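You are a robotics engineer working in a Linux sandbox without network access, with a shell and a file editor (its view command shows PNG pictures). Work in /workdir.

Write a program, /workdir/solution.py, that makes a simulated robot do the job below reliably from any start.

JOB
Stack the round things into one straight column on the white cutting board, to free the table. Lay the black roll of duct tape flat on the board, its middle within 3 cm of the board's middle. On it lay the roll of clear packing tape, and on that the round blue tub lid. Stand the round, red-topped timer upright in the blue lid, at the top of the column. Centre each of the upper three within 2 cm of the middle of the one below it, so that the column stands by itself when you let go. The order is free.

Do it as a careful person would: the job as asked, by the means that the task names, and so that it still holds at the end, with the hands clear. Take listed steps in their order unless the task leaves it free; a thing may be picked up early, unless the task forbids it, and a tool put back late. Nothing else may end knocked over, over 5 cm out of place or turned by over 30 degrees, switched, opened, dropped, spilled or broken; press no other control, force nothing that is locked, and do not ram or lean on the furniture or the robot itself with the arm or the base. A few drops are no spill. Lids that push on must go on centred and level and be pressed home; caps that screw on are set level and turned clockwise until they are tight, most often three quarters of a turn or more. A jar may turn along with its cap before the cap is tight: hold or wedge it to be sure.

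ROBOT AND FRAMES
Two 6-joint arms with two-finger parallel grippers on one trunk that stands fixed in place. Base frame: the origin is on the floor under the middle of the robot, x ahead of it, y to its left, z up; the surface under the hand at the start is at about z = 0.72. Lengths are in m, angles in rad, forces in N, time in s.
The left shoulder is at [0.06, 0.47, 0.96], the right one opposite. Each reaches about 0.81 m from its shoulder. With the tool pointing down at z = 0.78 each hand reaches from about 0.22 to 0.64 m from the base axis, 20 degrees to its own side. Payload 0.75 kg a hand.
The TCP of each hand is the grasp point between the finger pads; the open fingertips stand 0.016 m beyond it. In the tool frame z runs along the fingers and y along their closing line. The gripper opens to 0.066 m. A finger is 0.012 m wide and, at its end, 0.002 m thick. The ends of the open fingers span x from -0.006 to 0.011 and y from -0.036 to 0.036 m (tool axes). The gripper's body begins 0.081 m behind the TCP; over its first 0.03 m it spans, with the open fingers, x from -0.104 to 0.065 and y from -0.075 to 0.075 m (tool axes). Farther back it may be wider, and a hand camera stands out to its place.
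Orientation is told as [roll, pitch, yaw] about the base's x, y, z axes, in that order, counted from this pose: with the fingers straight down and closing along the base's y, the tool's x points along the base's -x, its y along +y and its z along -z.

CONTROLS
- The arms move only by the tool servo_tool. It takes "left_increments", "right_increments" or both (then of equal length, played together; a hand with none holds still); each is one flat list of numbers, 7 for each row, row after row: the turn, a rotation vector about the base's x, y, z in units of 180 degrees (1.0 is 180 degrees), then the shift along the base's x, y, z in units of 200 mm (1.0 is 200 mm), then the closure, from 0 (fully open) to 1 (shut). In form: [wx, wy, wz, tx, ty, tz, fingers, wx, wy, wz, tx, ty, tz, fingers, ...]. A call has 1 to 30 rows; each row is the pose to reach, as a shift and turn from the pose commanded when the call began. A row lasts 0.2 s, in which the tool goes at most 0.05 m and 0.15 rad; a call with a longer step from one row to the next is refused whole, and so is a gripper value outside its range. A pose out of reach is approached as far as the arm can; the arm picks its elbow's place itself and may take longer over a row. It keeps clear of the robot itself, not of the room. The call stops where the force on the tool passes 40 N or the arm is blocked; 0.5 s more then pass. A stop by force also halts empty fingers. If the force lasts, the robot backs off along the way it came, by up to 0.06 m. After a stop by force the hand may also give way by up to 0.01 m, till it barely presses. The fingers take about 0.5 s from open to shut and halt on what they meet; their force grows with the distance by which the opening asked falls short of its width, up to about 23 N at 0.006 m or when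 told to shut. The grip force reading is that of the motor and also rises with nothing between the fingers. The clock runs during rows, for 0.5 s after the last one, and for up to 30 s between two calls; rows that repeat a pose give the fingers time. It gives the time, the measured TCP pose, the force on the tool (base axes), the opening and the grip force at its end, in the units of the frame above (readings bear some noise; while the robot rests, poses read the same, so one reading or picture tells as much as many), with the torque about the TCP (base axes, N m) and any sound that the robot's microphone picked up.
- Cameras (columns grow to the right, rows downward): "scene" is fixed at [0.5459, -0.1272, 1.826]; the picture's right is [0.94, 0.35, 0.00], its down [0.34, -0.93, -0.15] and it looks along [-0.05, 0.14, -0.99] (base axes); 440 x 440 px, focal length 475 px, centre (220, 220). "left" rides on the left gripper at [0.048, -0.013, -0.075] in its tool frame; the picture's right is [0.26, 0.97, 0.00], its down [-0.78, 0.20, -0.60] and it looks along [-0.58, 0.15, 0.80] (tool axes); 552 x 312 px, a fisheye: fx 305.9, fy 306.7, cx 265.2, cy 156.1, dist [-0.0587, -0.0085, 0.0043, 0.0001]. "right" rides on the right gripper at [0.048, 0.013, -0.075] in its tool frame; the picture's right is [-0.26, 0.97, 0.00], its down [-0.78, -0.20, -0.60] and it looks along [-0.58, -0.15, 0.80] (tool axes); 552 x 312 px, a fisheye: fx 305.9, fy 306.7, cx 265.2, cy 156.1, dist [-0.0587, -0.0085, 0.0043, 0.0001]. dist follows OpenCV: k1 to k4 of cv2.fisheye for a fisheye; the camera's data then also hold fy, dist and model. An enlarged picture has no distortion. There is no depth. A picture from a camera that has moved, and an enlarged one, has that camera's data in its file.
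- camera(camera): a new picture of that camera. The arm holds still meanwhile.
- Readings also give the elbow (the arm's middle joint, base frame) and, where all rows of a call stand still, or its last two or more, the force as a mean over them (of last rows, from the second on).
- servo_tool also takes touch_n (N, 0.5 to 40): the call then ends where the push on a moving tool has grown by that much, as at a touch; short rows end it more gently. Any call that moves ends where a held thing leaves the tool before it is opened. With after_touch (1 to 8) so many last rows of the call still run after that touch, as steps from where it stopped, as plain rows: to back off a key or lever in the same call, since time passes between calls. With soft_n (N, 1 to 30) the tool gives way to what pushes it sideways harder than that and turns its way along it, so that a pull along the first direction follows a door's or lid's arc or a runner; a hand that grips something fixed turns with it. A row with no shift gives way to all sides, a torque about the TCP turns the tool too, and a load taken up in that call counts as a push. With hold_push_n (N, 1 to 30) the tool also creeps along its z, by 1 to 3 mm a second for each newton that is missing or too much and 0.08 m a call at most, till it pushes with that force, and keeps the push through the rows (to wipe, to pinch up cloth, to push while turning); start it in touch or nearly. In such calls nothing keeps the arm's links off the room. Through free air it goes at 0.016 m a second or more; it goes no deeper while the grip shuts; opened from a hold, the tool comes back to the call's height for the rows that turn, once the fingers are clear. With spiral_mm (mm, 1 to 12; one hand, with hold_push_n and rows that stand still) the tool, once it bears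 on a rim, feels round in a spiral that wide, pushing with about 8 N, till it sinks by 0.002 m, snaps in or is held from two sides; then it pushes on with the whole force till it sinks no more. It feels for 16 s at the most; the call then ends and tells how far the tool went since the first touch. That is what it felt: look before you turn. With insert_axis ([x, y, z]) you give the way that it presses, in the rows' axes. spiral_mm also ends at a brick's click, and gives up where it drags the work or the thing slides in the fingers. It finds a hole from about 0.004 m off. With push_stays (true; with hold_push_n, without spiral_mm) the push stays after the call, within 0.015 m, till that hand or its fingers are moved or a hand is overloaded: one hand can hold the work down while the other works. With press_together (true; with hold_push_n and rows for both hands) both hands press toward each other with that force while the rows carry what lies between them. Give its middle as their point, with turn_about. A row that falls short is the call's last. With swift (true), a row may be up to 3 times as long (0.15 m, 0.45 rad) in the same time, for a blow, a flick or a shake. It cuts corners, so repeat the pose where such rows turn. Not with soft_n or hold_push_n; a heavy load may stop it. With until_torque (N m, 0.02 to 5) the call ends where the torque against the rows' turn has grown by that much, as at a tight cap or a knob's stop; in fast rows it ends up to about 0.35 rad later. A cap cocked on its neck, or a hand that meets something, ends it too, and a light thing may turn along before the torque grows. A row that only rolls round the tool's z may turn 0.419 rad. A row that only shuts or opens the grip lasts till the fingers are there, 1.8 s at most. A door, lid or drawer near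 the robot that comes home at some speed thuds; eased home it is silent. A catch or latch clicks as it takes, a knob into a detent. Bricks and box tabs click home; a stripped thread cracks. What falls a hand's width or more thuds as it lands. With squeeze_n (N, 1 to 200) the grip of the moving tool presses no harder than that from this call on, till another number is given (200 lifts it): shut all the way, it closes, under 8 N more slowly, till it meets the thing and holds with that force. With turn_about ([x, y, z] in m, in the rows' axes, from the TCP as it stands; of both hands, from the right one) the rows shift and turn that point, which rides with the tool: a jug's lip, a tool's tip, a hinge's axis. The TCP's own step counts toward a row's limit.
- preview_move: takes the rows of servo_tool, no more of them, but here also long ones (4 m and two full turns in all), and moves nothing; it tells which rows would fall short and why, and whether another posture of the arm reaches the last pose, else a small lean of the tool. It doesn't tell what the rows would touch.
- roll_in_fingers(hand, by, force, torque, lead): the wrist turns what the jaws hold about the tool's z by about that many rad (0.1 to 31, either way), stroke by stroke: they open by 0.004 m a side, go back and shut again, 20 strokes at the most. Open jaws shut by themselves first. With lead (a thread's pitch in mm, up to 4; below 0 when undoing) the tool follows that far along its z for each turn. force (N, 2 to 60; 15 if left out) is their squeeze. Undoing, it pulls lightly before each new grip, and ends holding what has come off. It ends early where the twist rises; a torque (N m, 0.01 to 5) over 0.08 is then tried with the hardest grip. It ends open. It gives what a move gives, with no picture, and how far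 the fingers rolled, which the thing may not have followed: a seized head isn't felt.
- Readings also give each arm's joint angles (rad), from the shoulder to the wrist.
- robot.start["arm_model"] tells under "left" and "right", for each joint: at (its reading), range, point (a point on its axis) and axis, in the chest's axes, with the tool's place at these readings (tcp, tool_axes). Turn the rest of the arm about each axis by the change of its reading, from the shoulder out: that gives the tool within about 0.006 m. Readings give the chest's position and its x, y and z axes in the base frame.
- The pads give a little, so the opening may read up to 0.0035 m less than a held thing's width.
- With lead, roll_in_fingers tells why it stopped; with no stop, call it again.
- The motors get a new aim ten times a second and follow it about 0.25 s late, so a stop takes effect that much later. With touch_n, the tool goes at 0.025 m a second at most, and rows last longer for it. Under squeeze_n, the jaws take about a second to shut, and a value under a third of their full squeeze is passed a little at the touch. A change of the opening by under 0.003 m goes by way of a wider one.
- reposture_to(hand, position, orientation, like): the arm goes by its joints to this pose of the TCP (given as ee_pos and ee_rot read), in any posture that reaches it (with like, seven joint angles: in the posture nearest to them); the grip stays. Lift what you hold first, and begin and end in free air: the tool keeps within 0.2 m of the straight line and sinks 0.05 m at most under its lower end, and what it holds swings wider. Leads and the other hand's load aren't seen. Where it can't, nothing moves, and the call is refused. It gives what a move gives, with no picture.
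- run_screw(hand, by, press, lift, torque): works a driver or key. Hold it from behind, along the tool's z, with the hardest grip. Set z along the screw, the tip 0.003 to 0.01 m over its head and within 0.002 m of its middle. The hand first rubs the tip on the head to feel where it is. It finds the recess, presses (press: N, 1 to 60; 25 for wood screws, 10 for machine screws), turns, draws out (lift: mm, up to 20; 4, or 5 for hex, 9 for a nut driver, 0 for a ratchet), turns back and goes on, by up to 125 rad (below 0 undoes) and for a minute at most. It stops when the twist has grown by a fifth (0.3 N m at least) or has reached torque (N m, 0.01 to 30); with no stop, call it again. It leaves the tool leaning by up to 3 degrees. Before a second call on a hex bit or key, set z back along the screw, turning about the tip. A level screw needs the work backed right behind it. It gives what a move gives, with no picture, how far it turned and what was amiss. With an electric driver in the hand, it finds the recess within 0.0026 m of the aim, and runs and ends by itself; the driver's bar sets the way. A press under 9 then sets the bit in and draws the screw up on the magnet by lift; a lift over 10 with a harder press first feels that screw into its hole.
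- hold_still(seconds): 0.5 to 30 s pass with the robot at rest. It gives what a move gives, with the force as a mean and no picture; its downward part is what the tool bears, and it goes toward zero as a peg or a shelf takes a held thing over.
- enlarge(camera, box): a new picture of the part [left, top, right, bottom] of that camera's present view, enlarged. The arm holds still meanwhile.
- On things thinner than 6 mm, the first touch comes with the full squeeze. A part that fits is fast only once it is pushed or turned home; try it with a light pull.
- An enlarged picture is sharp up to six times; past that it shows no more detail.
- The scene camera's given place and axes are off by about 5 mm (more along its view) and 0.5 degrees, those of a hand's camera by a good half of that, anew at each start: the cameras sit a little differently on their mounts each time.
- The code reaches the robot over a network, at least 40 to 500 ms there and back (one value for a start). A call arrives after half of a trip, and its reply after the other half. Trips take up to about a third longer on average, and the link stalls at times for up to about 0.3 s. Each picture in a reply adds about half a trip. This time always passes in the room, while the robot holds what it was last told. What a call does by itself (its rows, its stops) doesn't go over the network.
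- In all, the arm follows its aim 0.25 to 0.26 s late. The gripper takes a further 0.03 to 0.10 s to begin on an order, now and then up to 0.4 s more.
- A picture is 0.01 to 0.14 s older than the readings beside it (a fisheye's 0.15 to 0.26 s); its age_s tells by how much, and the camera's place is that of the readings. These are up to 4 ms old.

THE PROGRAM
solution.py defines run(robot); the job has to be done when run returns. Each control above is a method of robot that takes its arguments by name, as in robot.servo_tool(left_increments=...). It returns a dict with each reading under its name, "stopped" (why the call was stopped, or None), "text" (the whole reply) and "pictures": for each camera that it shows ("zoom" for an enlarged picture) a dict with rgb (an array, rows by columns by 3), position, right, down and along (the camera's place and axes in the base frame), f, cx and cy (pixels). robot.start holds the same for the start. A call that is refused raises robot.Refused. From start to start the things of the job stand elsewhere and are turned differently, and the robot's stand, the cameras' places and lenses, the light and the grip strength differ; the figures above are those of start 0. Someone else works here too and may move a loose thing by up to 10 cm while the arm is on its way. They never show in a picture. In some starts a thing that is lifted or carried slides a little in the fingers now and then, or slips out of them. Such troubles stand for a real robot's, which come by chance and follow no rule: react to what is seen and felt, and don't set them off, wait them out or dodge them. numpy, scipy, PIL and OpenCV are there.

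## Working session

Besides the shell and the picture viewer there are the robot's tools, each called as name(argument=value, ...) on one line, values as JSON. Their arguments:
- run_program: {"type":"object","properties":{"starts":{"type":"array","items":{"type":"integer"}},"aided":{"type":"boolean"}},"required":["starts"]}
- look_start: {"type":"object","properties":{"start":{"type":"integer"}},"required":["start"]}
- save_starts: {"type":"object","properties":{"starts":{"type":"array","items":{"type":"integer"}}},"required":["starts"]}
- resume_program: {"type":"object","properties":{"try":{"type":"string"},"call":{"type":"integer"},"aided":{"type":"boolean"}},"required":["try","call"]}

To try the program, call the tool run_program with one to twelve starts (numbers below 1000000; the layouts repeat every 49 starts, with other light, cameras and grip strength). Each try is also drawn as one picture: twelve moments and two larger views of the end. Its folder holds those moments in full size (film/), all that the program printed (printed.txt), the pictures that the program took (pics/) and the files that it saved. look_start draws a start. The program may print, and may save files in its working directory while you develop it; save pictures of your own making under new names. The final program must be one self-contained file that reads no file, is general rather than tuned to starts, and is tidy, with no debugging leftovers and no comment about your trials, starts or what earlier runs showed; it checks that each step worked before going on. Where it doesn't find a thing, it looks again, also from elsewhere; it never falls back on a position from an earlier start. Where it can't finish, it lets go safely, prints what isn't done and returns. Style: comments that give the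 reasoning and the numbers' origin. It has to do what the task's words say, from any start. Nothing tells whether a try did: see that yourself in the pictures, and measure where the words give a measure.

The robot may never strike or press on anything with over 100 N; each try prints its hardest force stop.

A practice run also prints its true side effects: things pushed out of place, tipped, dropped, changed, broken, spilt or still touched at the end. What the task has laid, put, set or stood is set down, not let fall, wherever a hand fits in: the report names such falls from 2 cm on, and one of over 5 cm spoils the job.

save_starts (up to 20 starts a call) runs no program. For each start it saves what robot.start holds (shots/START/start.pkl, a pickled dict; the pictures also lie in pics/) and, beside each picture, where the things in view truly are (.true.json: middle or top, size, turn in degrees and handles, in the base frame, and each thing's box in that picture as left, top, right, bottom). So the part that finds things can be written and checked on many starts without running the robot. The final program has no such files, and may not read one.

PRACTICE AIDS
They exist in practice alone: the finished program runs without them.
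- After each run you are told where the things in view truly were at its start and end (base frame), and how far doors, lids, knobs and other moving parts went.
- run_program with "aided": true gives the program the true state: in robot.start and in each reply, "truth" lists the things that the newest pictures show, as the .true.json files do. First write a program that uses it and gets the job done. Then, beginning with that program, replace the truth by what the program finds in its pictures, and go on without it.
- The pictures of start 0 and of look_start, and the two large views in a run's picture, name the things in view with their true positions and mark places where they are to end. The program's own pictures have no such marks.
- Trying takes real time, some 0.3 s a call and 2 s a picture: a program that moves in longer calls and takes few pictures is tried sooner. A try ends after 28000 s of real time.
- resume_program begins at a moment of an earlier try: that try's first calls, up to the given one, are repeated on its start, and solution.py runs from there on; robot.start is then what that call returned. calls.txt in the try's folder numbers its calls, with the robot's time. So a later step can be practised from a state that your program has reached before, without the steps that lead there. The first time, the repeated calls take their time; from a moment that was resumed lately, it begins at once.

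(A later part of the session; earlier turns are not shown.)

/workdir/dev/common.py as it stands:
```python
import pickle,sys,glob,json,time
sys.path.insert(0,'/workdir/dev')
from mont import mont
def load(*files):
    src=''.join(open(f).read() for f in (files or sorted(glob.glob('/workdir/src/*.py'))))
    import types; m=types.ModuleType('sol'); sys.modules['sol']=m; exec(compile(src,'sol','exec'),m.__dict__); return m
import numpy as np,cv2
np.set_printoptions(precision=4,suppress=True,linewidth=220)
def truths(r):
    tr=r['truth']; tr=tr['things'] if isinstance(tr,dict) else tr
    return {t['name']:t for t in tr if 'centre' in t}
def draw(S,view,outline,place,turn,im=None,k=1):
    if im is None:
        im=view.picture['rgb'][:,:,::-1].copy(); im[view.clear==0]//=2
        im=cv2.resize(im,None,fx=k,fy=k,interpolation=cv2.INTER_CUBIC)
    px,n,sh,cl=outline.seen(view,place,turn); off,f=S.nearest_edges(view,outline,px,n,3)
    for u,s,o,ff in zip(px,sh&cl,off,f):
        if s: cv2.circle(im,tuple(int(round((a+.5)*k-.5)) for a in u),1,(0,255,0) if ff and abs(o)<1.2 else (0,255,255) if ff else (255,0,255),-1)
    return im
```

```bash
cd /workdir && cat src/10_head.py src/40_arm.py src/50_plan.py
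```

```text
"""Stack duct tape, packing tape, tub lid and timer into one column on the cutting board.

Each thing is found in the scene camera, measured again in the hand camera just before it is
gripped, carried low, set down by feel and measured once more where it stands. The rolls and the
lid are wider than the gripper and are pinched at their wall; the timer is gripped across its
middle. Where no single arm reaches both ends of the way, the thing changes hands on the board.
"""
from collections import namedtuple
from contextlib import suppress
from dataclasses import dataclass
from itertools import dropwhile

import cv2
import numpy as np
from scipy.optimize import least_squares
from scipy.spatial.transform import Rotation

# Lengths are in m and angles in rad; places are in the robot's base frame unless noted.
TABLE_Z = 0.72                  # given with the task
BOARD_Z = TABLE_Z + 0.0115      # the board is 11.5 mm thick
FULL_OPEN = 0.066               # the gripper's widest opening
UP = np.array([0.0, 0.0, 1.0])


class Trouble(Exception):
    """A step did not work out; the text says what was seen or felt."""


def unit(v):
    return v / np.linalg.norm(v, axis=-1, keepdims=True)


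def at_height(point, z):
    return np.array([point[0], point[1], z])


def apart(a, b):
    """Distance between two places as seen from above."""
    return float(np.hypot(a[0] - b[0], a[1] - b[1]))


def flat(points):
    """Places as seen from above, as complex numbers: a product with exp(1j * angle) turns them."""
    points = np.asarray(points)
    return points[..., 0] + 1j * points[..., 1]


def about_z(angle):
    return Rotation.from_rotvec(angle * UP).as_matrix()


def ring_of(radius, count):
    """Points on a level circle round the origin."""
    angle = np.linspace(0, 2 * np.pi, count, endpoint=False)
    return radius * np.stack([np.cos(angle), np.sin(angle), np.zeros(count)], axis=1)


# ----------------------------------------------------------------------------------------------
# The arms
# ----------------------------------------------------------------------------------------------

TOOL_DOWN = np.diag([-1.0, 1.0, -1.0])      # the tool's axes at roll = pitch = yaw = 0
JOINTS = [0, 1, 3, 4, 5, 6]                 # the third of the seven readings is no real joint
# Friction leaves each joint this far (rad) behind its command. Measured in free air, and taken
# a tenth smaller: too little is made up by the next correction, too much would overshoot.
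JOINT_LAG = np.array([0.0025, 0.016, 0.008, 0.002, 0.0035, 0.003])
# Shoulder and elbow also sag under the arm's weight: rad for each metre that the tool stands out.
JOINT_SAG = np.array([0.0, 0.03, 0.025, 0.0, 0.0, 0.0])


class Pose(namedtuple("Pose", "point heading tilt")):
    """A pose of the TCP with a level closing line.

    The fingers lean by `tilt` from straight down towards the compass direction `heading`.
    Leaning about the closing line keeps the pads upright, so what they hold stays level.
    """

    @property
    def axes(self):
        ch, sh, ct, st = np.cos(self.heading), np.sin(self.heading), np.cos(self.tilt), np.sin(self.tilt)
        return np.array([[-ch * ct, -sh, ch * st], [-sh * ct, ch, sh * st], [-st, 0.0, -ct]])

    @property
    def ahead(self):
        return np.array([np.cos(self.heading), np.sin(self.heading), 0.0])

    def shifted(self, by):
        return self._replace(point=self.point + by)

    def towards(self, other, share):
        return Pose(*(a + (b - a) * share for a, b in zip(self, other)))


class Arm:
    """One arm: its kinematics, its readings, and moves that allow for the joints' friction."""

    def __init__(self, robot, name, readings):
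        self.robot, self.name, self.readings = robot, name, readings
        self.side = 1 if name == "left" else -1
        model = robot.start["arm_model"][name]
        chest, turn = np.array(robot.start["chest position"]), np.array(robot.start["chest axes"])
        self.rest = np.array(model["at"])[JOINTS]
        self.pivots = chest + np.array(model["point"])[JOINTS] @ turn
        self.spindles = unit(np.array(model["axis"])[JOINTS] @ turn)
        self.rest_tcp = chest + np.array(model["tcp"]) @ turn
        self.rest_axes = Rotation.from_matrix((np.array(model["tool_axes"]) @ turn).T).as_matrix()
        self.shoulder, elbow, wrist = self.pivots[[1, 2, 4]]
        self.upper_arm = np.linalg.norm(elbow - self.shoulder)
        self.forearm = np.linalg.norm(wrist - elbow)
        self.hand_length = np.linalg.norm(self.rest_tcp - wrist)
        # How far from upright the upper arm leans with its joint at the end of its range.
        lean = np.arccos((elbow - self.shoulder)[2] / self.upper_arm)
        self.lean_limit = lean + model["range"][1][1] - model["at"][1]
        self.lag = np.zeros(6)      # how far friction holds each joint behind its command just now
        self.opening = FULL_OPEN    # as commanded; `width` is the reading

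    @property
    def point(self):
        return np.array(self.readings[self.name + "_ee_pos"])

    @property
    def axes(self):
        return Rotation.from_euler("xyz", self.readings[self.name + "_ee_rot"]).as_matrix() @ TOOL_DOWN

    @property
    def pose(self):
        axes = self.axes
        heading = np.arctan2(-axes[0, 1], axes[1, 1])
        return Pose(self.point, heading, np.arctan2(-axes[2, 0], -axes[2, 2]))

    @property
    def width(self):
        return self.readings[self.name + "_width"]

    @property
    def joints(self):
        return np.array(self.readings[self.name + "_joint angles"])[JOINTS]

    def forward(self, joints):
        """The TCP's place, axes and Jacobian at these joint angles."""
        turn, shift, pivots, spindles = np.eye(3), np.zeros(3), [], []
        steps = Rotation.from_rotvec(self.spindles * (joints - self.rest)[:, None]).as_matrix()
        for step, pivot, spindle in zip(steps, self.pivots, self.spindles):
            pivots.append(turn @ pivot + shift)
            spindles.append(turn @ spindle)
            shift = shift + turn @ (pivot - step @ pivot)
            turn = turn @ step
        point = turn @ self.rest_tcp + shift
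        jacobian = np.vstack([np.cross(spindles, point - np.array(pivots)).T, np.transpose(spindles)])
        return point, turn @ self.rest_axes, jacobian

    def command_for(self, joints, lag):
        """The place and axes that must be commanded for the joints to come to rest at these angles."""
        return self.forward(joints + lag + JOINT_SAG * self.forward(joints)[2][2])[:2]

    def inverse(self, pose, joints):
        """The joint angles for this pose that lie nearest to the given ones."""
        for _ in range(20):
            point, axes, jacobian = self.forward(joints)
            miss = np.r_[pose.point - point, Rotation.from_matrix(pose.axes @ axes.T).as_rotvec()]
            if np.abs(miss).max() < 1e-5:
                break
            step = np.linalg.solve(jacobian.T @ jacobian + 1e-5 * np.eye(6), jacobian.T @ miss)
            joints = joints + np.clip(step, -0.2, 0.2)
        return joints

    def wrist_of(self, pose):
        """The wrist's centre at this pose, from the shoulder."""
        return pose.point - self.hand_length * pose.axes[:, 2] - self.shoulder

    def span(self, height):
        """How far out the wrist may go at this height over the shoulder.

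        15 mm short of a straight elbow, where the arm would be hard to steer, and 0.05 rad short
        of the shoulder's end stop, which limits it when the wrist is low.
        """
        stretch = np.sqrt((self.upper_arm + self.forearm - 0.015) ** 2 - height ** 2)
        lean = self.lean_limit - 0.05
        drop = np.clip(self.upper_arm * np.cos(lean) - height, 0.0, self.forearm)
        return np.minimum(stretch, self.upper_arm * np.sin(lean) + np.sqrt(self.forearm ** 2 - drop ** 2))

    def forearm_slope(self, out, height):
        """How steeply the forearm points down with the wrist so far out and so high."""
        distance = np.hypot(out, height)
        cosine = (distance ** 2 + self.forearm ** 2 - self.upper_arm ** 2) / (2 * distance * self.forearm)
        return np.arccos(np.clip(cosine, -1, 1)) - np.arctan2(height, out)

    def reach_left(self, pose):
        """By how much (m) the arm could reach farther out; negative if the pose is too far."""
        wrist = self.wrist_of(pose)
        return self.span(wrist[2]) - np.hypot(wrist[0], wrist[1])

    def within_reach(self, pose):
        """The pose itself or, if it is too far, the nearest one at the same height."""
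        return pose.shifted(min(self.reach_left(pose), 0.0) * unit(at_height(self.wrist_of(pose), 0.0)))

    def send(self, rows):
        """One call of the servo. A row is a turn (rad) and a shift (m); a stop raises Trouble."""
        closure = 1.0 - self.opening / FULL_OPEN
        numbers = [float(x) for row in rows for x in (*(row[:3] / np.pi), *(row[3:] / 0.2), closure)]
        try:
            reply = self.robot.servo_tool(**{self.name + "_increments": numbers})
        except self.robot.Refused as refusal:
            raise Trouble(f"a move of the {self.name} arm was refused: {refusal}") from None
        self.readings.update(reply)
        if reply["stopped"]:
            self.lag = np.zeros(6)      # a stop puts the command back to where the tool is
            raise Trouble(reply["stopped"])

    def play(self, poses):
        """Run through these poses, one a row, with each joint's lag added to its command."""
        joints, lag = self.joints, self.lag
        start, start_axes = self.command_for(joints, lag)
        rows, last = [], np.zeros(6)
        for pose in poses:
            before, joints = joints, self.inverse(self.within_reach(pose), joints)
            # The lag turns round with the joint, within the first 2 mm or so of the way.
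            lag = np.clip(lag + 8.0 * (joints - before), -JOINT_LAG, JOINT_LAG)
            point, axes = self.command_for(joints, lag)
            row = np.r_[Rotation.from_matrix(axes @ start_axes.T).as_rotvec(), point - start]
            # A row may turn 0.15 rad and go 0.05 m at the most.
            parts = int(max(np.linalg.norm((row - last)[:3]) / 0.14, np.linalg.norm((row - last)[3:]) / 0.048)) + 1
            rows += [last + (row - last) * (i + 1) / parts for i in range(parts)]
            last = row
        rows.append(last)               # one row at rest lets the arm settle
        done = np.zeros(6)
        for first in range(0, len(rows), 30):
            batch = rows[first:first + 30]
            undo = Rotation.from_rotvec(done[:3]).inv()
            self.send([np.r_[(Rotation.from_rotvec(r[:3]) * undo).as_rotvec(), r[3:] - done[3:]] for r in batch])
            done = batch[-1]
        self.lag = np.clip(joints + lag - self.joints, -JOINT_LAG, JOINT_LAG)

    def follow(self, waypoints, speed):
        """Go through the waypoints at about this speed (m/s), with a soft start and stop."""
        poses = [self.pose, *waypoints]
        # A turn counts as the way that a point 0.25 m out would go.
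        legs = [max(np.linalg.norm(b.point - a.point), 0.25 * np.hypot(b.heading - a.heading, b.tilt - a.tilt), 1e-6)
                for a, b in zip(poses, poses[1:])]
        way = np.r_[0.0, np.cumsum(legs)]
        count = int(way[-1] / (0.2 * speed)) + 2
        rows = np.arange(count)
        pace = np.minimum(np.minimum(rows + 1, count - rows), 3.0)      # three rows to speed up or slow down
        path = []
        for place in np.interp(np.cumsum(pace) / pace.sum() * way[-1], way, np.arange(len(poses))):
            i = min(int(place), len(poses) - 2)
            path.append(poses[i].towards(poses[i + 1], place - i))
        self.play(path)

    def settle(self, pose, within, blocked=0.03):
        """Correct what is left of a move, three times at the most. Friction explains no miss over `blocked`."""
        for _ in range(3):
            miss = np.linalg.norm(self.within_reach(pose).point - self.point)
            if miss < within:
                return
            if miss > blocked:
                raise Trouble(f"the {self.name} hand stopped {miss * 1000:.0f} mm short of its aim")
            self.play([pose])

    def set_fingers(self, opening, rows=4):
        """Open or shut the fingers at rest; they need 0.5 s and may begin 0.5 s late, at 0.2 s a row."""
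        self.opening = opening
        self.send([np.zeros(6)] * rows)




# ----------------------------------------------------------------------------------------------
# Planning: which hand takes a thing, how it leans and heads, and how high it carries
# ----------------------------------------------------------------------------------------------

TILTS = np.arange(0.0, 1.06, 0.075)             # more lean reaches farther, till the gripper meets the table
HEADINGS = np.radians(np.arange(-130, 131, 5))  # all but back towards the robot
CLEARANCE = 0.036                               # room for a thing to slide in the fingers, yet any fall stays short
RELAY_COST = 1.0                                # the unit of all costs: one more grip and set-down

Obstacle = namedtuple("Obstacle", "place radius top")
Plan = namedtuple("Plan", "cost arm tilt side pick_heading goal place_heading")


def hand_points(opening):
    """Points on the fingers, the gripper's body (as given with the task) and the wrist, in tool axes."""
    fingers = [finger_hull(side, opening, np.arange(0.0, 0.081, 0.02)) for side in (1, -1)]
    body = [[x, y, -0.081] for x in (-0.104, -0.06, -0.02, 0.02, 0.065) for y in np.linspace(-0.075, 0.075, 5)]
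    back = [[0.065, y, z] for y in (-0.04, 0.0, 0.04) for z in (-0.07, -0.11, -0.15, -0.2)]
    return np.concatenate([*fingers, body, back])


def grip_offset(thing, tilt, side):
    """The TCP's place from the thing's, for heading 0.

    A leaning finger meets a round wall at both ends of the part that dips into the ring. That part
    is kept under 5 cm long, to fit the hole, and is centred on it, or closing would shove the ring.
    """
    finger = finger_hull(1, 0.0, np.arange(0.0, 0.08, 0.002)) @ Pose(0, 0.0, tilt).axes.T
    over_tip = finger[:, 2] - finger[:, 2].min()
    if not thing.wall:
        return np.array([0.0, 0.0, thing.tip_height - finger[:, 2].min()])
    depth = min(thing.height - thing.tip_height, 0.045 / np.tan(tilt + 0.245))      # 0.245: the finger's taper
    dipped = finger[over_tip < depth, 0]
    return np.array([-(dipped.min() + dipped.max()) / 2, side * thing.wall, thing.height - depth - finger[:, 2].min()])


def grip_pose(thing, place, heading, tilt, side):
    """The pose that holds the thing at this place: by its left (side 1) or right wall (-1), or across (0)."""
    return Pose(place + about_z(heading) @ grip_offset(thing, tilt, side), heading, tilt)


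def shortfall(value, enough, least):
    """A cost that grows from 0 at `enough` to 1 at `least`, and is endless below that."""
    share = np.maximum((enough - value) / (enough - least), 0.0)
    return np.where(share > 1, np.inf, share ** 2)


def grip_costs(arm, thing, places, tilt, side, obstacles):
    """How awkward it is to hold the thing at each place of the scene (rows) with each heading (columns)."""
    offset, lean, turns = grip_offset(thing, tilt, side), Pose(0, 0.0, tilt).axes, np.exp(1j * HEADINGS)
    wrist = offset - arm.hand_length * lean[:, 2]
    out = flat(arm.from_scene(places) - arm.shoulder)[:, None] + turns * flat(wrist)
    height = (places - arm.shoulder)[:, 2:] + wrist[2]
    swing = np.angle(turns / out)           # of the heading out of the arm's own plane
    # With the hand in line with the forearm, the wrist's joints would have to spin round.
    bend = np.pi / 2 - np.arctan(np.tan(tilt) * np.cos(swing)) - arm.forearm_slope(np.abs(out), height)
    costs = ((tilt - 0.25) ** 2 + 0.15 * swing ** 2     # a slight lean gives the camera its best view
             + shortfall(-np.abs(swing), -1.2, -1.7)    # past a right angle, a lean would point back at the robot
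             + shortfall(bend, 0.35, 0.1)
             + shortfall(arm.span(height + 0.02) - np.abs(out), 0.035, 0.0)     # reach to spare for a correction
             + shortfall(np.abs(out), 0.26, 0.18))      # near the shoulder's axis the arm would whirl round
    # The gripper's body must clear the table, and all of the hand the other things.
    hand = offset + hand_points(thing.opening) @ lean.T
    costs += shortfall(hand[hand[:, 0] < -0.06, 2].min() + places[:, 2:] - TABLE_Z, 0.035, 0.012)
    for obstacle in obstacles:
        beside = np.abs(flat(places - obstacle.place)[:, None, None] + turns[:, None] * flat(hand)) - obstacle.radius
        above = places[:, 2, None, None] + hand[:, 2] - obstacle.top
        costs += 2 * shortfall(np.maximum(beside, above).min(axis=-1), 0.03, 0.004)
    return costs


def clutter_costs(thing, sighting, side):
    """For each heading, how much the close picture shows where the outer finger would come down.

    The bare table is plain. Whatever is not may be the tape's sticky loose end, or a pencil.
    """
    view, grey = sighting.view, sighting.view.tones[GREY]
    smooth = cv2.GaussianBlur(grey, (0, 0), 2.5)
    detail = np.abs(grey - smooth) / (smooth + 0.2)
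    marks = (detail > 6 * np.median(detail)).astype(np.float32)     # well over the picture's grain
    view.paint(marks, thing.hull(sighting.place, 0.01))
    density = cv2.GaussianBlur(marks, (0, 0), 0.012 * view.scale_at(sighting.place))
    left = np.stack([-np.sin(HEADINGS), np.cos(HEADINGS), 0 * HEADINGS], axis=1)
    tips = sighting.place + side * (thing.wall + 0.025) * left + thing.tip_height * UP
    # The clear loose end marks only a fiftieth of its patch, and must count in full.
    return 0.8 * np.minimum(density[view.cells(view.project(tips))] / 0.02, 1.0)


def best_headings(arms, thing, sighting, goals, obstacles, misses):
    """For each grip, the best headings and their costs: at the thing's place, then at each goal."""
    places = np.array([sighting.place, *goals])
    for side in (1, -1) if thing.wall else (0,):
        clutter = clutter_costs(thing, sighting, side) if side else 0.0
        for arm in arms:
            # What went wrong at a place is next tried from another side.
            shunned = sum(np.outer(np.abs(flat(places - place)) < 0.025, np.exp(-((HEADINGS - heading) / 0.5) ** 2))
                          for who, place, heading in misses if who is arm)
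            for tilt in TILTS:
                costs = grip_costs(arm, thing, places, tilt, side, obstacles) + shunned
                costs[0] += clutter
                yield (arm, tilt, side), costs.min(axis=1), HEADINGS[costs.argmin(axis=1)]


def plan_move(arms, thing, sighting, goal, spots, obstacles, misses):
    """The best next move towards the goal: straight there, or to one of the free spots on the way.

    Without a goal, any spot will do.
    """
    goals = [*spots] if goal is None else [*spots, goal]
    grips, costs, headings = zip(*best_headings(arms, thing, sighting, goals, obstacles, misses))
    costs = np.array(costs)
    totals = costs[:, :1] + costs[:, 1:]
    if goal is not None:
        totals[:, :-1] += RELAY_COST + (costs[:, 1:-1] + costs[:, -1:]).min(axis=0)
    if not np.isfinite(totals).any():
        raise Trouble(f"no hand has the reach and the room to move the {thing.name}")
    grip, i = np.unravel_index(np.argmin(totals), totals.shape)
    return Plan(totals[grip, i], *grips[grip], headings[grip][0], goals[i], headings[grip][i + 1])


def lift_needed(pose, points, obstacles):
    """How far the pose must rise for these points (tool axes) to pass over the obstacles within 25 mm."""
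    points = pose.point + points @ pose.axes.T
    lifts = [o.top + CLEARANCE - points[np.abs(flat(points - o.place)) < o.radius + 0.025, 2] for o in obstacles]
    return np.concatenate([[0.0], *lifts]).max()


def way_over(start, end, lowest, points, obstacles):
    """Waypoints from over `start` to over `end`, no higher than the obstacles make it."""
    shares = np.linspace(0, 1, 25)
    poses = [start.towards(end, share) for share in shares]
    poses = [pose._replace(point=at_height(pose.point, lowest)) for pose in poses]
    lifts = np.array([lift_needed(pose, points, obstacles) for pose in poses])
    way = shares * max(apart(start.point, end.point), 0.1 * abs(end.heading - start.heading))
    # Ramps of 60 degrees lead up to each hump, and to the heights of both ends.
    lifts[[0, -1]] = np.maximum(lifts[[0, -1]], [start.point[2] - lowest, end.point[2] - lowest])
    lifts = (lifts - 1.7 * np.abs(way[:, None] - way)).max(axis=1)
    return [pose.shifted(lift * UP) for pose, lift in zip(poses, lifts)]
```

```bash
cd /workdir && cat dev/tim43.py dev/build.sh dev/ed.py dev/lg.py; cat dev/margins_hand.py; ls runs | tail -5; ls runs/*029* | head -30
```

```text
from common import *
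S=load()
def pic(d,n):
    p=json.load(open(f'{d}/pics/{n}.json')); p['rgb']=cv2.imread(f'{d}/pics/{n}.png')[:,:,::-1].copy()
    for k in ('position','right','down','along'): p[k]=np.array(p[k])
    return p
d='/workdir/runs/029_start343043'
class R:
    start=pickle.load(open('/workdir/shots/343043/start.pkl','rb'))
    def camera(s,camera): return {'pictures':{camera:s.p}}
r=R(); h=S.Hand(r,'right',dict(r.start),[]); t=S.TIMER; g=np.array([.471,-.307,.72])
for n in ('157_right','159_right','166_right','168_right','178_right'):
    r.p=pic(d,n); v=h.look(); places=S.grid(g-.03,g+.03,0.004,g[2]+np.array([-0.009,0,0.009]))
    f=S.best_fit([S.snap(v,t.outline,*s,S.HAND_FREEDOM) for s in S.likely_places(v,t.outline,places,0.004,3)])
    print(n,f.place,round(f.support,2),round(f.in_view,2),'tilt',round(np.degrees(np.arccos(f.turn[2,2])),1))
    for z in (.061,.056,.054):
        c=v.cells(v.project(f.place+S.ring_of(.015,12)+z*S.UP)); print('    z',z,np.sort(v.tones[2][c]).round(2))
#!/bin/bash
cd /workdir
python - "$@" <<'PY'
import sys,glob
parts=[open(f).read().strip('\n') for f in sorted(glob.glob('src/*.py'))]
if sys.argv[1:]!=['final']:
    parts+=[open(f).read().strip('\n') for f in ['dev/wrap.py']+sys.argv[1:]]
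open('solution.py','w').write('\n\n\n'.join(parts)+'\n')
PY
python -m py_compile solution.py && wc -l solution.py
def sub(f,*pairs):
    f='/workdir/'+f;s=open(f).read()
    for a,b in pairs:
        assert s.count(a)==1,(f,a,s.count(a)); s=s.replace(a,b)
    open(f,'w').write(s)
import sys,glob,re
# condensed view of logs: lg.py 008 [starts]
for f in sorted(glob.glob(f'/workdir/runs/{sys.argv[1]}_start*/log.txt'),key=lambda f:int(f.split('start')[1].split('/')[0])):
    st=f.split('start')[1].split('/')[0]
    if sys.argv[2:] and st not in sys.argv[2:]: continue
    print('=====',st)
    for l in open(f):
        l=re.sub(r' +',' ',l.rstrip()).replace('[ ','[').replace(' ]',']')
        if 'settle' in l and 'survey' not in l: continue
        if 'survey' in l: l=l.split('survey')[0]+'survey '+' | '.join((p.split()[0]+' '+p[p.index(' e['):].strip() if ' e[' in p else p) for p in l.split('survey ')[1].split(' | '))
        if 'PICK' in l: print(l)
        else: print('   ',l)
from common import *
from multiprocessing import Pool
S=load()
NAMES = {'duct tape': 'duct tape', 'packing tape': 'packing tape roll', 'tub lid': 'tub lid', 'timer': 'kitchen timer'}
class R: pass
def one(run):
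    start,P=pickle.load(open(run+'/pics.pkl','rb')); T={}; out=[]
    rb=R(); rb.start=start; rd=dict(start); H={c:S.Hand(rb,c,rd,[]) for c in ('left','right')}
    for n,k,held,r in P:
        if r.get('truth'): T.update(truths(r))
        if k!='camera' or held: continue
        c=list(r['pictures'])[0]
        if c=='scene': continue
        h=H[c]; rb.camera=lambda camera: r; p=r['pictures'][c]
        ax=np.array([p[k] for k in ("right","down","along")]).T@h.camera_axes
        rd[c+'_ee_pos']=p['position']-ax@h.camera_place; rd[c+'_ee_rot']=S.Rotation.from_matrix(ax@S.TOOL_DOWN).as_euler('xyz')
        v=h.look()
        ds={t:np.linalg.norm(np.array(T[NAMES[t.name]]['centre'])-(h.point+0.05*h.axes[:,2])) for t in S.COLUMN if NAMES[t.name] in T}
        t=min(ds,key=ds.get)
        if ds[t]>0.13: continue
        tr=T[NAMES[t.name]]; foot=np.array(tr['centre'])-[0,0,tr['size'][2]/2]
        near=h.point[2]-foot[2]<t.height+0.06
        places=S.grid(foot-0.02,foot+0.02,0.004,foot[2]+np.array([-0.009,0,0.009]))
        fits=[S.snap(v,t.outline,*s,S.HAND_FREEDOM) for s in S.likely_places(v,t.outline,places,0.004,3)]
        f=S.best_fit(fits)
        if f is None: continue
        cells=v.cells(v.project(f.place+t.top)); tones=np.moveaxis(v.tones,0,2)[cells][v.clear[cells]>0]
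        if not len(tones): tones=np.full((1,3),np.nan)
        side=np.sign(((h.point-foot)@S.about_z(h.pose.heading))[1])*h.side
        out.append((run.split('start')[-1],n,t.name,round(float(f.support),2),bool(t.has_colour(v,f.place)),np.percentile(tones,35,axis=0),np.percentile(tones,65,axis=0),round(float(f.in_view),2),round(float(h.pose.tilt),2),int(side),bool(near),float(S.apart(f.place,foot))))
    return out
if __name__=='__main__':
    runs=[r for a in sys.argv[1:] for r in sorted(glob.glob(f'/workdir/runs/{a}_*'))]
    with Pool(2) as p: res=sum(p.map(one,runs),[])
    pickle.dump(res,open('/tmp/mh.pkl','wb'))
    for t in S.COLUMN:
        R=[r for r in res if r[2]==t.name]; print(t.name,len(R),t.tones)
        print('  support',[(r[0],r[1],r[3],r[7],r[8]) for r in sorted(R,key=lambda r:r[3])[:6]],'no colour',[(r[0],r[1]) for r in R if not r[4]])
        print('  in view',[(r[0],r[1],r[7],r[8],r[9]) for r in sorted(R,key=lambda r:r[7])[:8]])
        R=[r for r in R if r[3]>0.7 and not np.isnan(r[5][0])]
        for i,nm in enumerate(('grey','blue','red')):
            print('  ',nm,'low',[(r[0],round(float(r[5][i]),2)) for r in sorted(R,key=lambda r:r[5][i])[:3]],'high',[(r[0],round(float(r[6][i]),2)) for r in sorted(R,key=lambda r:-r[6][i])[:3]])
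029_start392047
029_start441048
029_start539019
029_start588033
029_start637008
runs/029_start147039:
calls.txt
film
film.png
pics
printed.txt
solution.py

runs/029_start196040:
calls.txt
film
film.png
pics
printed.txt
solution.py

runs/029_start245041:
calls.txt
film
film.png
pics
printed.txt
solution.py

runs/029_start294042:
calls.txt
film
film.png
pics
printed.txt
```

```bash
cd /workdir && ls runs/*/pics.pkl | sed 's/_start.*//' | sort | uniq -c; cat src/20_vision.py
```

```text
      2 runs/007
      3 runs/008
      8 runs/009
      8 runs/010
      6 runs/011
     12 runs/012
     10 runs/013
     12 runs/014
     12 runs/023
      1 runs/024
      6 runs/025
# ----------------------------------------------------------------------------------------------
# Seeing: known outlines are laid onto the edges in a picture
# ----------------------------------------------------------------------------------------------

GREY, BLUE, RED = range(3)                  # the tones of a picture
MORE, LESS, EITHER = range(3)               # the kinds of edge: more or less of its tone inside


class View:
    """A picture and its camera. Colours count as shares of the bright table's, which undoes any cast."""

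    def __init__(self, picture, position=None, axes=None):
        self.picture = picture
        self.position = np.array(picture["position"] if position is None else position, float)
        self.axes = np.array([picture[k] for k in ("right", "down", "along")] if axes is None else axes, float)
        rgb = cv2.GaussianBlur(picture["rgb"].astype(np.float32), (0, 0), 0.7)
        table = np.maximum(np.percentile(rgb, 85, axis=(0, 1)), 40.0)   # it fills well over 15 % of a view
        grey = (rgb / table).mean(axis=2)
        # All channels are cut off where the first one is, or blown-out white would take on a colour.
        red, green, blue = np.moveaxis(np.minimum(rgb / table, 255 / table.max()), 2, 0)
        self.tones = np.stack([grey, (blue - red) / (grey + 0.5), red - green])     # blue counts in shade too
        self.clear = np.zeros(red.shape, np.uint8)      # 1 where neither border nor finger is in the way
        self.clear[3:-3, 3:-3] = 1

    def project(self, points):
        """The pixels (column, row) at which these points show; the fisheye's formula is OpenCV's."""
        lens = self.picture
        rays = (points - self.position) @ self.axes.T
        if lens.get("model") == "fisheye":
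            radius = np.hypot(rays[..., 0], rays[..., 1]) + 1e-9
            angle = np.minimum(np.arctan2(radius, rays[..., 2]), 1.5)
            scale = angle * (1 + sum(k * angle ** (2 * i + 2) for i, k in enumerate(lens["dist"]))) / radius
        else:
            scale = 1.0 / np.maximum(rays[..., 2], 1e-3)
        return rays[..., :2] * scale[..., None] * [lens["f"], lens.get("fy", lens["f"])] + [lens["cx"], lens["cy"]]

    def scale_at(self, point):
        """Pixels for each metre at this point's distance."""
        return self.picture["f"] / np.linalg.norm(point - self.position)

    def cells(self, pixels):
        """Row and column of these pixels, kept inside the picture."""
        rows, columns = self.clear.shape
        return (np.clip(np.rint(pixels[..., 1]), 0, rows - 1).astype(int),
                np.clip(np.rint(pixels[..., 0]), 0, columns - 1).astype(int))

    def paint(self, image, points):
        """Set the image to 0 where the convex body with these corners shows."""
        cv2.fillConvexPoly(image, cv2.convexHull(self.project(points).astype(np.int32)), 0)

    def sample(self, image, pixels):
        """The image's values at a two-dimensional array of pixels, interpolated."""
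        pixels = pixels.astype(np.float32)
        return cv2.remap(image, pixels[..., 0], pixels[..., 1], cv2.INTER_LINEAR, borderMode=cv2.BORDER_REPLICATE)


def shrunk(picture, by):
    """A hand camera's picture with so many times fewer pixels each way."""
    rgb = cv2.resize(picture["rgb"], None, fx=1 / by, fy=1 / by, interpolation=cv2.INTER_AREA)
    return dict(picture, rgb=rgb, f=picture["f"] / by, fy=picture["fy"] / by,
                cx=(picture["cx"] + 0.5) / by - 0.5, cy=(picture["cy"] + 0.5) / by - 0.5)


@dataclass
class Outline:
    """Points on the edges of a shape, in its own frame; each field has one entry for each point."""
    points: np.ndarray
    along: np.ndarray       # the edge's direction
    outward: np.ndarray     # across the edge, away from the inside
    faces: np.ndarray       # normals of the two faces that meet here; seen if just one faces the camera
    tone: np.ndarray
    kind: np.ndarray
    contrast: np.ndarray    # the least change of tone that counts as this edge
    main: np.ndarray        # whether the edge is sure to show, so that a fit can be judged by it

    @classmethod
    def of(cls, points, along, outward, tone, kind, contrast, main=True, faces=None):
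        count = len(points)
        if faces is None:
            faces = np.tile([UP, -UP], (count, 1, 1))
        vectors = (np.broadcast_to(v, (count, 3)) for v in (points, along, outward))
        return cls(*vectors, faces, *(np.full(count, x) for x in (tone, kind, contrast, main)))

    def __add__(self, other):
        return Outline(*(np.concatenate(pair) for pair in zip(vars(self).values(), vars(other).values())))

    def seen(self, view, place, turn):
        """The points' pixels and outward normals, whether they form an edge from here, and whether in clear view.

        `place` may be a list of places.
        """
        points = np.asarray(place)[..., None, :] + self.points @ turn.T
        pixels = view.project(points)
        along = view.project(points + 1e-3 * self.along @ turn.T) - pixels
        outward = view.project(points + 1e-3 * self.outward @ turn.T) - pixels
        normals = unit(along[..., ::-1] * [1, -1] + 1e-9)
        normals *= np.where((normals * outward).sum(-1, keepdims=True) < 0, -1, 1)
        facing = ((view.position - points)[..., None, :] * (self.faces @ turn.T)).sum(-1) > 0
        shows = facing[..., 0] != facing[..., 1]
        return pixels, normals, shows, view.clear[view.cells(pixels)] > 0


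def rim(radius, height, tone, kind, contrast, main=True, faces=None):
    """A level circle. `faces` gives the slopes (degrees) of the normals of the faces that meet in it."""
    outward = ring_of(1.0, 56)
    if faces is not None:
        faces = np.stack([np.cos(a) * outward + np.sin(a) * UP for a in np.radians(faces)], axis=1)
    points = radius * outward + height * UP
    return Outline.of(points, np.cross(UP, outward), outward, tone, kind, contrast, main, faces)


def stroke(start, end, outward, count, kind, contrast):
    """A straight grey edge."""
    start, end = np.array(start, float), np.array(end, float)
    points = start + np.linspace(0, 1, count)[:, None] * (end - start)
    return Outline.of(points, unit(end - start), np.array(outward, float), GREY, kind, contrast)


def likely_places(view, outline, places, step, count, turns=(np.eye(3),)):
    """The few (place, turn) pairs of a grid at which the outline meets the most edges that run its way."""
    if len(places) == 0:
        return []
    # Edges are sorted into 16 directions and widened by a good half step, so that the grid cannot miss them.
    size = 2 * int(np.ceil(0.6 * step * view.scale_at(places.mean(axis=0)))) + 1
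    blot = cv2.getStructuringElement(cv2.MORPH_ELLIPSE, (size, size))
    directions = np.arange(16) * np.pi / 8
    slopes = np.zeros((3, 16, *view.clear.shape), np.float32)
    for tone in set(outline.tone):
        dx, dy = (cv2.Sobel(view.tones[tone], cv2.CV_32F, *order) / 4 for order in ((1, 0), (0, 1)))
        strength, direction = np.hypot(dx, dy), np.arctan2(dy, dx)
        for i, way in enumerate(directions):
            slopes[tone, i] = cv2.dilate((strength * (np.cos(direction - way) > 0.93)).astype(np.float32), blot)
    scores = np.zeros((len(turns), len(places)))
    for t, turn in enumerate(turns):
        for first in range(0, len(places), 2000):
            pixels, normals, shows, clear = outline.seen(view, places[first:first + 2000], turn)
            way = np.rint(np.arctan2(normals[..., 1], normals[..., 0]) * 8 / np.pi).astype(int)
            cells = view.cells(pixels)
            rising = slopes[(outline.tone, way % 16, *cells)] * (outline.kind != MORE)
            falling = slopes[(outline.tone, (way + 8) % 16, *cells)] * (outline.kind != LESS)
            slope = np.maximum(rising, falling)
            worth = slope / (slope + outline.contrast) * (shows & clear)
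            # Hidden points count a little against a place, or a scrap of edge at the border would win.
            scores[t, first:first + 2000] = worth.sum(-1) / (1 + (shows * np.where(clear, 1.0, 0.4)).sum(-1))
    best = []
    for _ in range(count):
        t, i = np.unravel_index(np.argmax(scores), scores.shape)
        if scores[t, i] <= 0:
            break
        best.append((places[i], turns[t]))
        scores[:, np.linalg.norm(places - places[i], axis=1) < 3.5 * step] = 0
    return best


def nearest_edges(view, outline, pixels, normals, reach):
    """For each point, how far along its normal (px) its edge lies, and whether there is one."""
    offsets = np.arange(-reach - 1.5, reach + 1.51, 0.5)
    line = pixels[:, None] + offsets[:, None] * normals[:, None]
    values = np.choose(outline.tone[:, None], [view.sample(tone, line) for tone in view.tones])
    fall = values[:, :-6] - values[:, 6:]       # across 3 px, about the blur of an edge
    response = np.choose(outline.kind[:, None], [fall, -fall, np.abs(fall)])
    offsets = offsets[3:-3]
    # Near peaks are preferred to far ones, and the chosen one is refined by a parabola.
    peaks = (response[:, 1:-1] >= response[:, :-2]) & (response[:, 1:-1] >= response[:, 2:])
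    best = np.argmax(response[:, 1:-1] * peaks * np.exp(-(offsets[1:-1] / reach) ** 2), axis=1) + 1
    before, peak, after = (response[np.arange(len(best)), best + i] for i in (-1, 0, 1))
    between = np.clip((after - before) / (2 * np.maximum(2 * peak - before - after, 1e-6)), -1, 1)
    return offsets[best] + 0.5 * between, (peak > outline.contrast) & (peak >= np.maximum(before, after))


Fit = namedtuple("Fit", "place turn support in_view matches")


def snap(view, outline, place, turn, freedom):
    """Pull the outline onto the picture's edges.

    `freedom` tells how far it is expected to shift along (m) and turn about (rad) x, y and z.
    The fit's support is the share of the main points in view that end within 1.2 px of an edge.
    """
    def posed(x):
        change = x * freedom
        return place + change[:3], Rotation.from_rotvec(change[3:]).as_matrix() @ turn

    x = np.zeros(6)
    for reach in (9, 6, 4, 3, 3):       # px: from a grid's error down to the blur of an edge
        pixels, normals, shows, clear = outline.seen(view, *posed(x))
        offsets, found = nearest_edges(view, outline, pixels, normals, reach)
        use = shows & clear & found
        if use.sum() < 10:
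            return Fit(place, turn, 0.0, 0.0, 0)
        goals = pixels[use] + offsets[use, None] * normals[use]

        def misfit(x, points=outline.points[use], goals=goals, normals=normals[use], soft=reach / 4):
            where, turned = posed(x)
            miss = ((view.project(where + points @ turned.T) - goals) * normals).sum(-1)
            # Cauchy's loss lets stray edges count little; x itself holds the fit to its freedom.
            return np.r_[np.sign(miss) * soft * np.sqrt(np.log1p((miss / soft) ** 2)), x]

        x = least_squares(misfit, x, max_nfev=15).x
    pixels, normals, shows, clear = outline.seen(view, *posed(x))
    offsets, found = nearest_edges(view, outline, pixels, normals, 3)
    matched = shows & clear & found & (np.abs(offsets) < 1.2)
    main, judged = shows & outline.main, shows & clear & outline.main
    support, in_view = (matched & main).sum() / max(judged.sum(), 1), judged.sum() / max(main.sum(), 1)
    return Fit(*posed(x), support, in_view, matched.sum())


def best_fit(fits):
    return max(fits, key=lambda fit: fit.matches, default=None)


def grid(low, high, step, heights):
    """Places between two corners, at each of the heights."""
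    xs, ys = (np.arange(low[i], high[i] + step / 2, step) for i in (0, 1))
    return np.stack(np.meshgrid(xs, ys, heights), axis=-1).reshape(-1, 3)
```

```bash
cd /workdir && cat runs/029_start343043/printed.txt; for s in 294042 588033 637008 245041; do echo == $s; cat runs/029_start$s/printed.txt; done; cd dev; python tim43.py
```

```text
Looking again after this: the left hand's camera does not show the duct tape where it was.
Looking again after this: the right hand's camera does not show the timer where it was.
Looking again after this: the right hand's camera does not show the timer where it was.
Looking again after this: stopped in row 9 (left hand): the held thing left the tool; the commanded pose is now the measured one.
Looking again after this: the left hand's camera does not show the timer where it was.
Looking again after this: the right hand's camera does not show the timer where it was.
Looking again after this: the right hand's camera does not show the timer where it was.
Looking again after this: the left hand's camera does not show the timer where it was.
Looking again after this: the left hand's camera does not show the timer where it was.
Looking again after this: the right hand's camera does not show the timer where it was.
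Looking again after this: the right hand's camera does not show the timer where it was.
Looking again after this: the right hand's camera does not show the timer where it was.
Looking again after this: the left hand's camera does not show the timer where it was.
Looking again after this: the left hand's camera does not show the timer where it was.
Looking again after this: the right hand's camera does not show the timer where it was.
Looking again after this: the right hand's camera does not show the timer where it was.
Giving up: 20 moves were not enough. Not stacked: timer.
== 294042
Looking again after this: the left hand's camera does not show the packing tape where it was.
The column stands.
== 588033
Looking again after this: the left hand's camera does not show the packing tape where it was.
The column stands.
== 637008
Looking again after this: the left hand's camera does not show the packing tape where it was.
The column stands.
== 245041
Looking again after this: the packing tape has slipped from the fingers.
Once more after this: stopped in row 1 (left hand): the held thing left the tool; the commanded pose is now the measured one.
Looking again after this: the right hand's camera does not show the tub lid where it was.
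The column stands.
157_right [ 0.4772 -0.3113  0.7202] 1.0 1.0 tilt 2.5
    z 0.061 [0.74 0.75 0.75 0.75 0.75 0.75 0.76 0.76 0.76 0.76 0.77 0.77]
    z 0.056 [0.73 0.74 0.75 0.75 0.75 0.75 0.75 0.76 0.76 0.77 0.77 0.77]
    z 0.054 [0.69 0.72 0.73 0.75 0.75 0.76 0.76 0.76 0.76 0.76 0.77 0.77]
159_right [ 0.478  -0.3082  0.723 ] 0.75 1.0 tilt 3.8
    z 0.061 [0.18 0.23 0.24 0.24 0.26 0.27 0.31 0.37 0.38 0.39 0.39 0.4 ]
    z 0.056 [0.45 0.51 0.54 0.61 0.61 0.63 0.66 0.67 0.69 0.69 0.71 0.71]
    z 0.054 [0.64 0.65 0.66 0.66 0.67 0.68 0.68 0.69 0.7  0.7  0.72 0.73]
166_right [ 0.4691 -0.3018  0.713 ] 1.0 1.0 tilt 0.3
    z 0.061 [0.09 0.11 0.13 0.2  0.28 0.32 0.39 0.4  0.44 0.47 0.47 0.47]
    z 0.056 [0.09 0.17 0.18 0.28 0.36 0.43 0.46 0.53 0.53 0.61 0.68 0.69]
    z 0.054 [0.09 0.15 0.27 0.36 0.42 0.46 0.46 0.52 0.6  0.62 0.69 0.7 ]
168_right [ 0.4686 -0.2987  0.7181] 0.75 1.0 tilt 1.3
    z 0.061 [0.05 0.18 0.18 0.19 0.2  0.22 0.25 0.27 0.33 0.33 0.39 0.39]
    z 0.056 [0.03 0.16 0.28 0.29 0.31 0.37 0.4  0.44 0.45 0.47 0.61 0.62]
    z 0.054 [0.02 0.08 0.28 0.34 0.38 0.41 0.53 0.54 0.56 0.59 0.69 0.71]
178_right [ 0.472  -0.3054  0.7171] 1.0 1.0 tilt 1.3
    z 0.061 [0.64 0.64 0.65 0.66 0.66 0.67 0.68 0.69 0.7  0.73 0.74 0.74]
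    z 0.056 [0.59 0.67 0.67 0.67 0.68 0.68 0.68 0.71 0.73 0.73 0.75 0.76]
    z 0.054 [0.61 0.67 0.68 0.68 0.68 0.68 0.69 0.73 0.74 0.74 0.74 0.76]
```

```bash
cd /workdir && for s in 294042 588033 637008; do echo == $s; grep -n -i -E "camera|enlarge" runs/029_start$s/calls.txt | cut -c1-110 | head -40 | tr '\n' ';' | cut -c1-2500; echo; done; head -5 runs/029_start294042/calls.txt; cat dev/mont.py; cat dev/moves.py
```

```text
== 294042
3:3 8.7 s camera;4:4 12.0 s enlarge;5:5 13.0 s enlarge;6:6 18.0 s enlarge;7:7 19.7 s enlarge;9:9 26.1 s camera;12:12 30.9 s camera;20:20 43.2 s camera;23:23 50.1 s camera;28:28 57.3 s camera;42:42 83.9 s camera;43:43 84.4 s enlarge;44:44 85.0 s enlarge;45:45 85.8 s enlarge;46:46 86.5 s enlarge;48:48 93.1 s camera;53:53 100.8 s camera;54:54 101.9 s camera;56:56 109.0 s camera;57:57 109.5 s enlarge;58:58 110.3 s enlarge;59:59 111.3 s enlarge;60:60 116.4 s enlarge;61:61 117.4 s enlarge;62:62 118.3 s enlarge;63:63 119.4 s enlarge;65:65 126.1 s camera;67:67 130.5 s camera;69:69 132.5 s camera;77:77 145.4 s camera;79:79 149.7 s enlarge;80:80 150.5 s camera;84:84 156.2 s enlarge;85:85 157.1 s camera;103:103 186.7 s camera;104:104 187.1 s enlarge;105:105 188.0 s enlarge;106:106 188.9 s enlarge;108:108 194.9 s camera;112:112 200.9 s camera;

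== 588033
3:3 11.2 s camera;4:4 14.7 s enlarge;5:5 15.6 s enlarge;6:6 19.8 s enlarge;7:7 21.2 s enlarge;9:9 26.4 s camera;12:12 30.3 s camera;17:17 38.5 s camera;19:19 42.8 s camera;21:21 46.2 s camera;36:36 70.0 s camera;37:37 70.2 s enlarge;38:38 70.7 s enlarge;39:39 71.5 s enlarge;40:40 72.3 s enlarge;42:42 78.1 s camera;45:45 83.1 s camera;46:46 83.9 s camera;48:48 89.6 s camera;49:49 89.8 s enlarge;50:50 90.4 s enlarge;51:51 91.0 s enlarge;52:52 93.9 s enlarge;53:53 94.7 s enlarge;54:54 95.5 s enlarge;55:55 96.3 s enlarge;57:57 101.2 s camera;62:62 107.9 s camera;67:67 116.3 s camera;69:69 120.0 s enlarge;70:70 121.1 s camera;72:72 124.9 s enlarge;73:73 126.1 s camera;88:88 150.0 s camera;89:89 150.2 s enlarge;90:90 150.8 s enlarge;91:91 151.6 s enlarge;93:93 157.7 s camera;98:98 164.1 s camera;106:106 175.1 s camera;

== 637008
3:3 9.1 s camera;4:4 12.8 s enlarge;5:5 14.1 s enlarge;6:6 19.3 s enlarge;7:7 20.4 s enlarge;8:8 21.9 s enlarge;10:10 28.4 s camera;15:15 35.9 s camera;20:20 45.6 s camera;23:23 52.2 s camera;25:25 55.9 s camera;39:39 84.0 s camera;40:40 84.5 s enlarge;41:41 85.4 s enlarge;42:42 86.5 s enlarge;43:43 87.4 s enlarge;45:45 94.2 s camera;49:49 101.3 s camera;50:50 102.7 s camera;52:52 109.7 s camera;53:53 110.3 s enlarge;54:54 111.4 s enlarge;55:55 112.6 s enlarge;56:56 118.1 s enlarge;57:57 119.3 s enlarge;58:58 120.5 s enlarge;59:59 121.7 s enlarge;61:61 128.8 s camera;65:65 135.7 s camera;70:70 145.8 s camera;72:72 150.7 s enlarge;73:73 151.6 s camera;76:76 157.2 s enlarge;77:77 158.4 s camera;91:91 186.6 s camera;92:92 187.2 s enlarge;93:93 187.9 s enlarge;94:94 189.3 s enlarge;96:96 195.7 s camera;101:101 203.9 s camera;

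1 3.3 s servo_tool
2 8.5 s servo_tool
3 8.7 s camera
4 12.0 s enlarge
5 13.0 s enlarge
import sys,cv2,numpy as np
def mont(ims,out,cols=3,labels=None):
    H=max(i.shape[0] for i in ims);W=max(i.shape[1] for i in ims)
    o=[]
    for k,i in enumerate(ims):
        c=np.zeros((H,W,3),np.uint8);c[:i.shape[0],:i.shape[1]]=i
        if labels: cv2.putText(c,str(labels[k]),(4,14),0,0.45,(0,255,255),1)
        o.append(c)
    while len(o)%cols:o.append(o[0]*0)
    cv2.imwrite(out,np.vstack([np.hstack(o[i:i+cols]) for i in range(0,len(o),cols)]))
if __name__=='__main__':
    mont([cv2.imread(f) for f in sys.argv[3:]],sys.argv[1],int(sys.argv[2]),[f.split('/')[-1] for f in sys.argv[3:]])
# moves.py RUN...: things that jumped while the empty hand was on its way to them
import sys,glob,re,numpy as np
num=lambda s:np.array([float(x) for x in s.split()])
sh=lambda p:min(np.hypot(p[0]-60,p[1]-s*470) for s in (1,-1))
for run in sys.argv[1:]:
  for f in sorted(glob.glob(f'/workdir/runs/{run}_start*/log.txt')):
    last=None;held=None
    for l in open(f):
        if 'PICK' in l: cur=l.split('PICK ')[1][:3]
        if 'gripped' in l: held=cur
        if 'survey' in l:
            now={p[:3]:num(re.search(r'\[(.*?)\]',p)[1]) for p in l.split('survey ')[1].split(' | ') if ' e[' in p}
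            if last:
                for k in now:
                    d=now[k]-last[k]
                    if k!=held and np.hypot(*d[:2])>12: print(f.split('/')[-2],k,'during',cur,'held' if held else 'empty',last[k].round(),'by',d.round(),f'{np.hypot(*d[:2]):.0f}mm shoulder {sh(last[k]):.0f}->{sh(now[k]):.0f}')
            last=now;held=None
```

```bash
cd /workdir && ls runs/029_start294042/pics | grep png | tr '\n' ' ' | cut -c1-700; echo; python dev/mont.py dev/a.png 2 runs/029_start294042/pics/048_left.png runs/029_start294042/pics/053_left.png runs/029_start588033/pics/042_left.png runs/029_start588033/pics/045_left.png runs/029_start637008/pics/045_left.png runs/029_start637008/pics/049_left.png
```

```text
000_left.png 000_right.png 000_scene.png 004_scene.png 005_zoom.png 006_zoom.png 007_zoom.png 009_zoom.png 012_left.png 015_left.png 026_left.png 030_left.png 036_left.png 054_scene.png 055_zoom.png 056_zoom.png 057_zoom.png 058_zoom.png 061_left.png 067_left.png 068_left.png 071_scene.png 072_zoom.png 073_zoom.png 074_zoom.png 075_zoom.png 077_zoom.png 078_zoom.png 079_zoom.png 082_left.png 084_left.png 086_left.png 096_left.png 098_zoom.png 099_left.png 104_zoom.png 105_left.png 126_scene.png 127_zoom.png 128_zoom.png 129_zoom.png 131_right.png 136_right.png 146_right.png 148_zoom.png 149_right.png 153_zoom.png 154_right.png 174_scene.png 175_zoom.png 176_zoom.png 178_right.png 180_right.p
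[ WARN:0@0.010] global loadsave.cpp:275 findDecoder imread_('runs/029_start294042/pics/048_left.png'): can't open/read file: check file path/integrity
[ WARN:0@0.010] global loadsave.cpp:275 findDecoder imread_('runs/029_start294042/pics/053_left.png'): can't open/read file: check file path/integrity
[ WARN:0@0.010] global loadsave.cpp:275 findDecoder imread_('runs/029_start588033/pics/042_left.png'): can't open/read file: check file path/integrity
[ WARN:0@0.010] global loadsave.cpp:275 findDecoder imread_('runs/029_start588033/pics/045_left.png'): can't open/read file: check file path/integrity
[ WARN:0@0.010] global loadsave.cpp:275 findDecoder imread_('runs/029_start637008/pics/045_left.png'): can't open/read file: check file path/integrity
[ WARN:0@0.010] global loadsave.cpp:275 findDecoder imread_('runs/029_start637008/pics/049_left.png'): can't open/read file: check file path/integrity
Traceback (most recent call last):
  File "/workdir/dev/mont.py", line 12, in <module>
    mont([cv2.imread(f) for f in sys.argv[3:]],sys.argv[1],int(sys.argv[2]),[f.split('/')[-1] for f in sys.argv[3:]])
    ~~~~^^^^^^^^^^^^^^^^^^^^^^^^^^^^^^^^^^^^^^^^^^^^^^^^^^^^^^^^^^^^^^^^^^^^^^^^^^^^^^^^^^^^^^^^^^^^^^^^^^^^^^^^^^^^^
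  File "/workdir/dev/mont.py", line 3, in mont
    H=max(i.shape[0] for i in ims);W=max(i.shape[1] for i in ims)
  File "/workdir/dev/mont.py", line 3, in <genexpr>
    H=max(i.shape[0] for i in ims);W=max(i.shape[1] for i in ims)
          ^^^^^^^
AttributeError: 'NoneType' object has no attribute 'shape'
```

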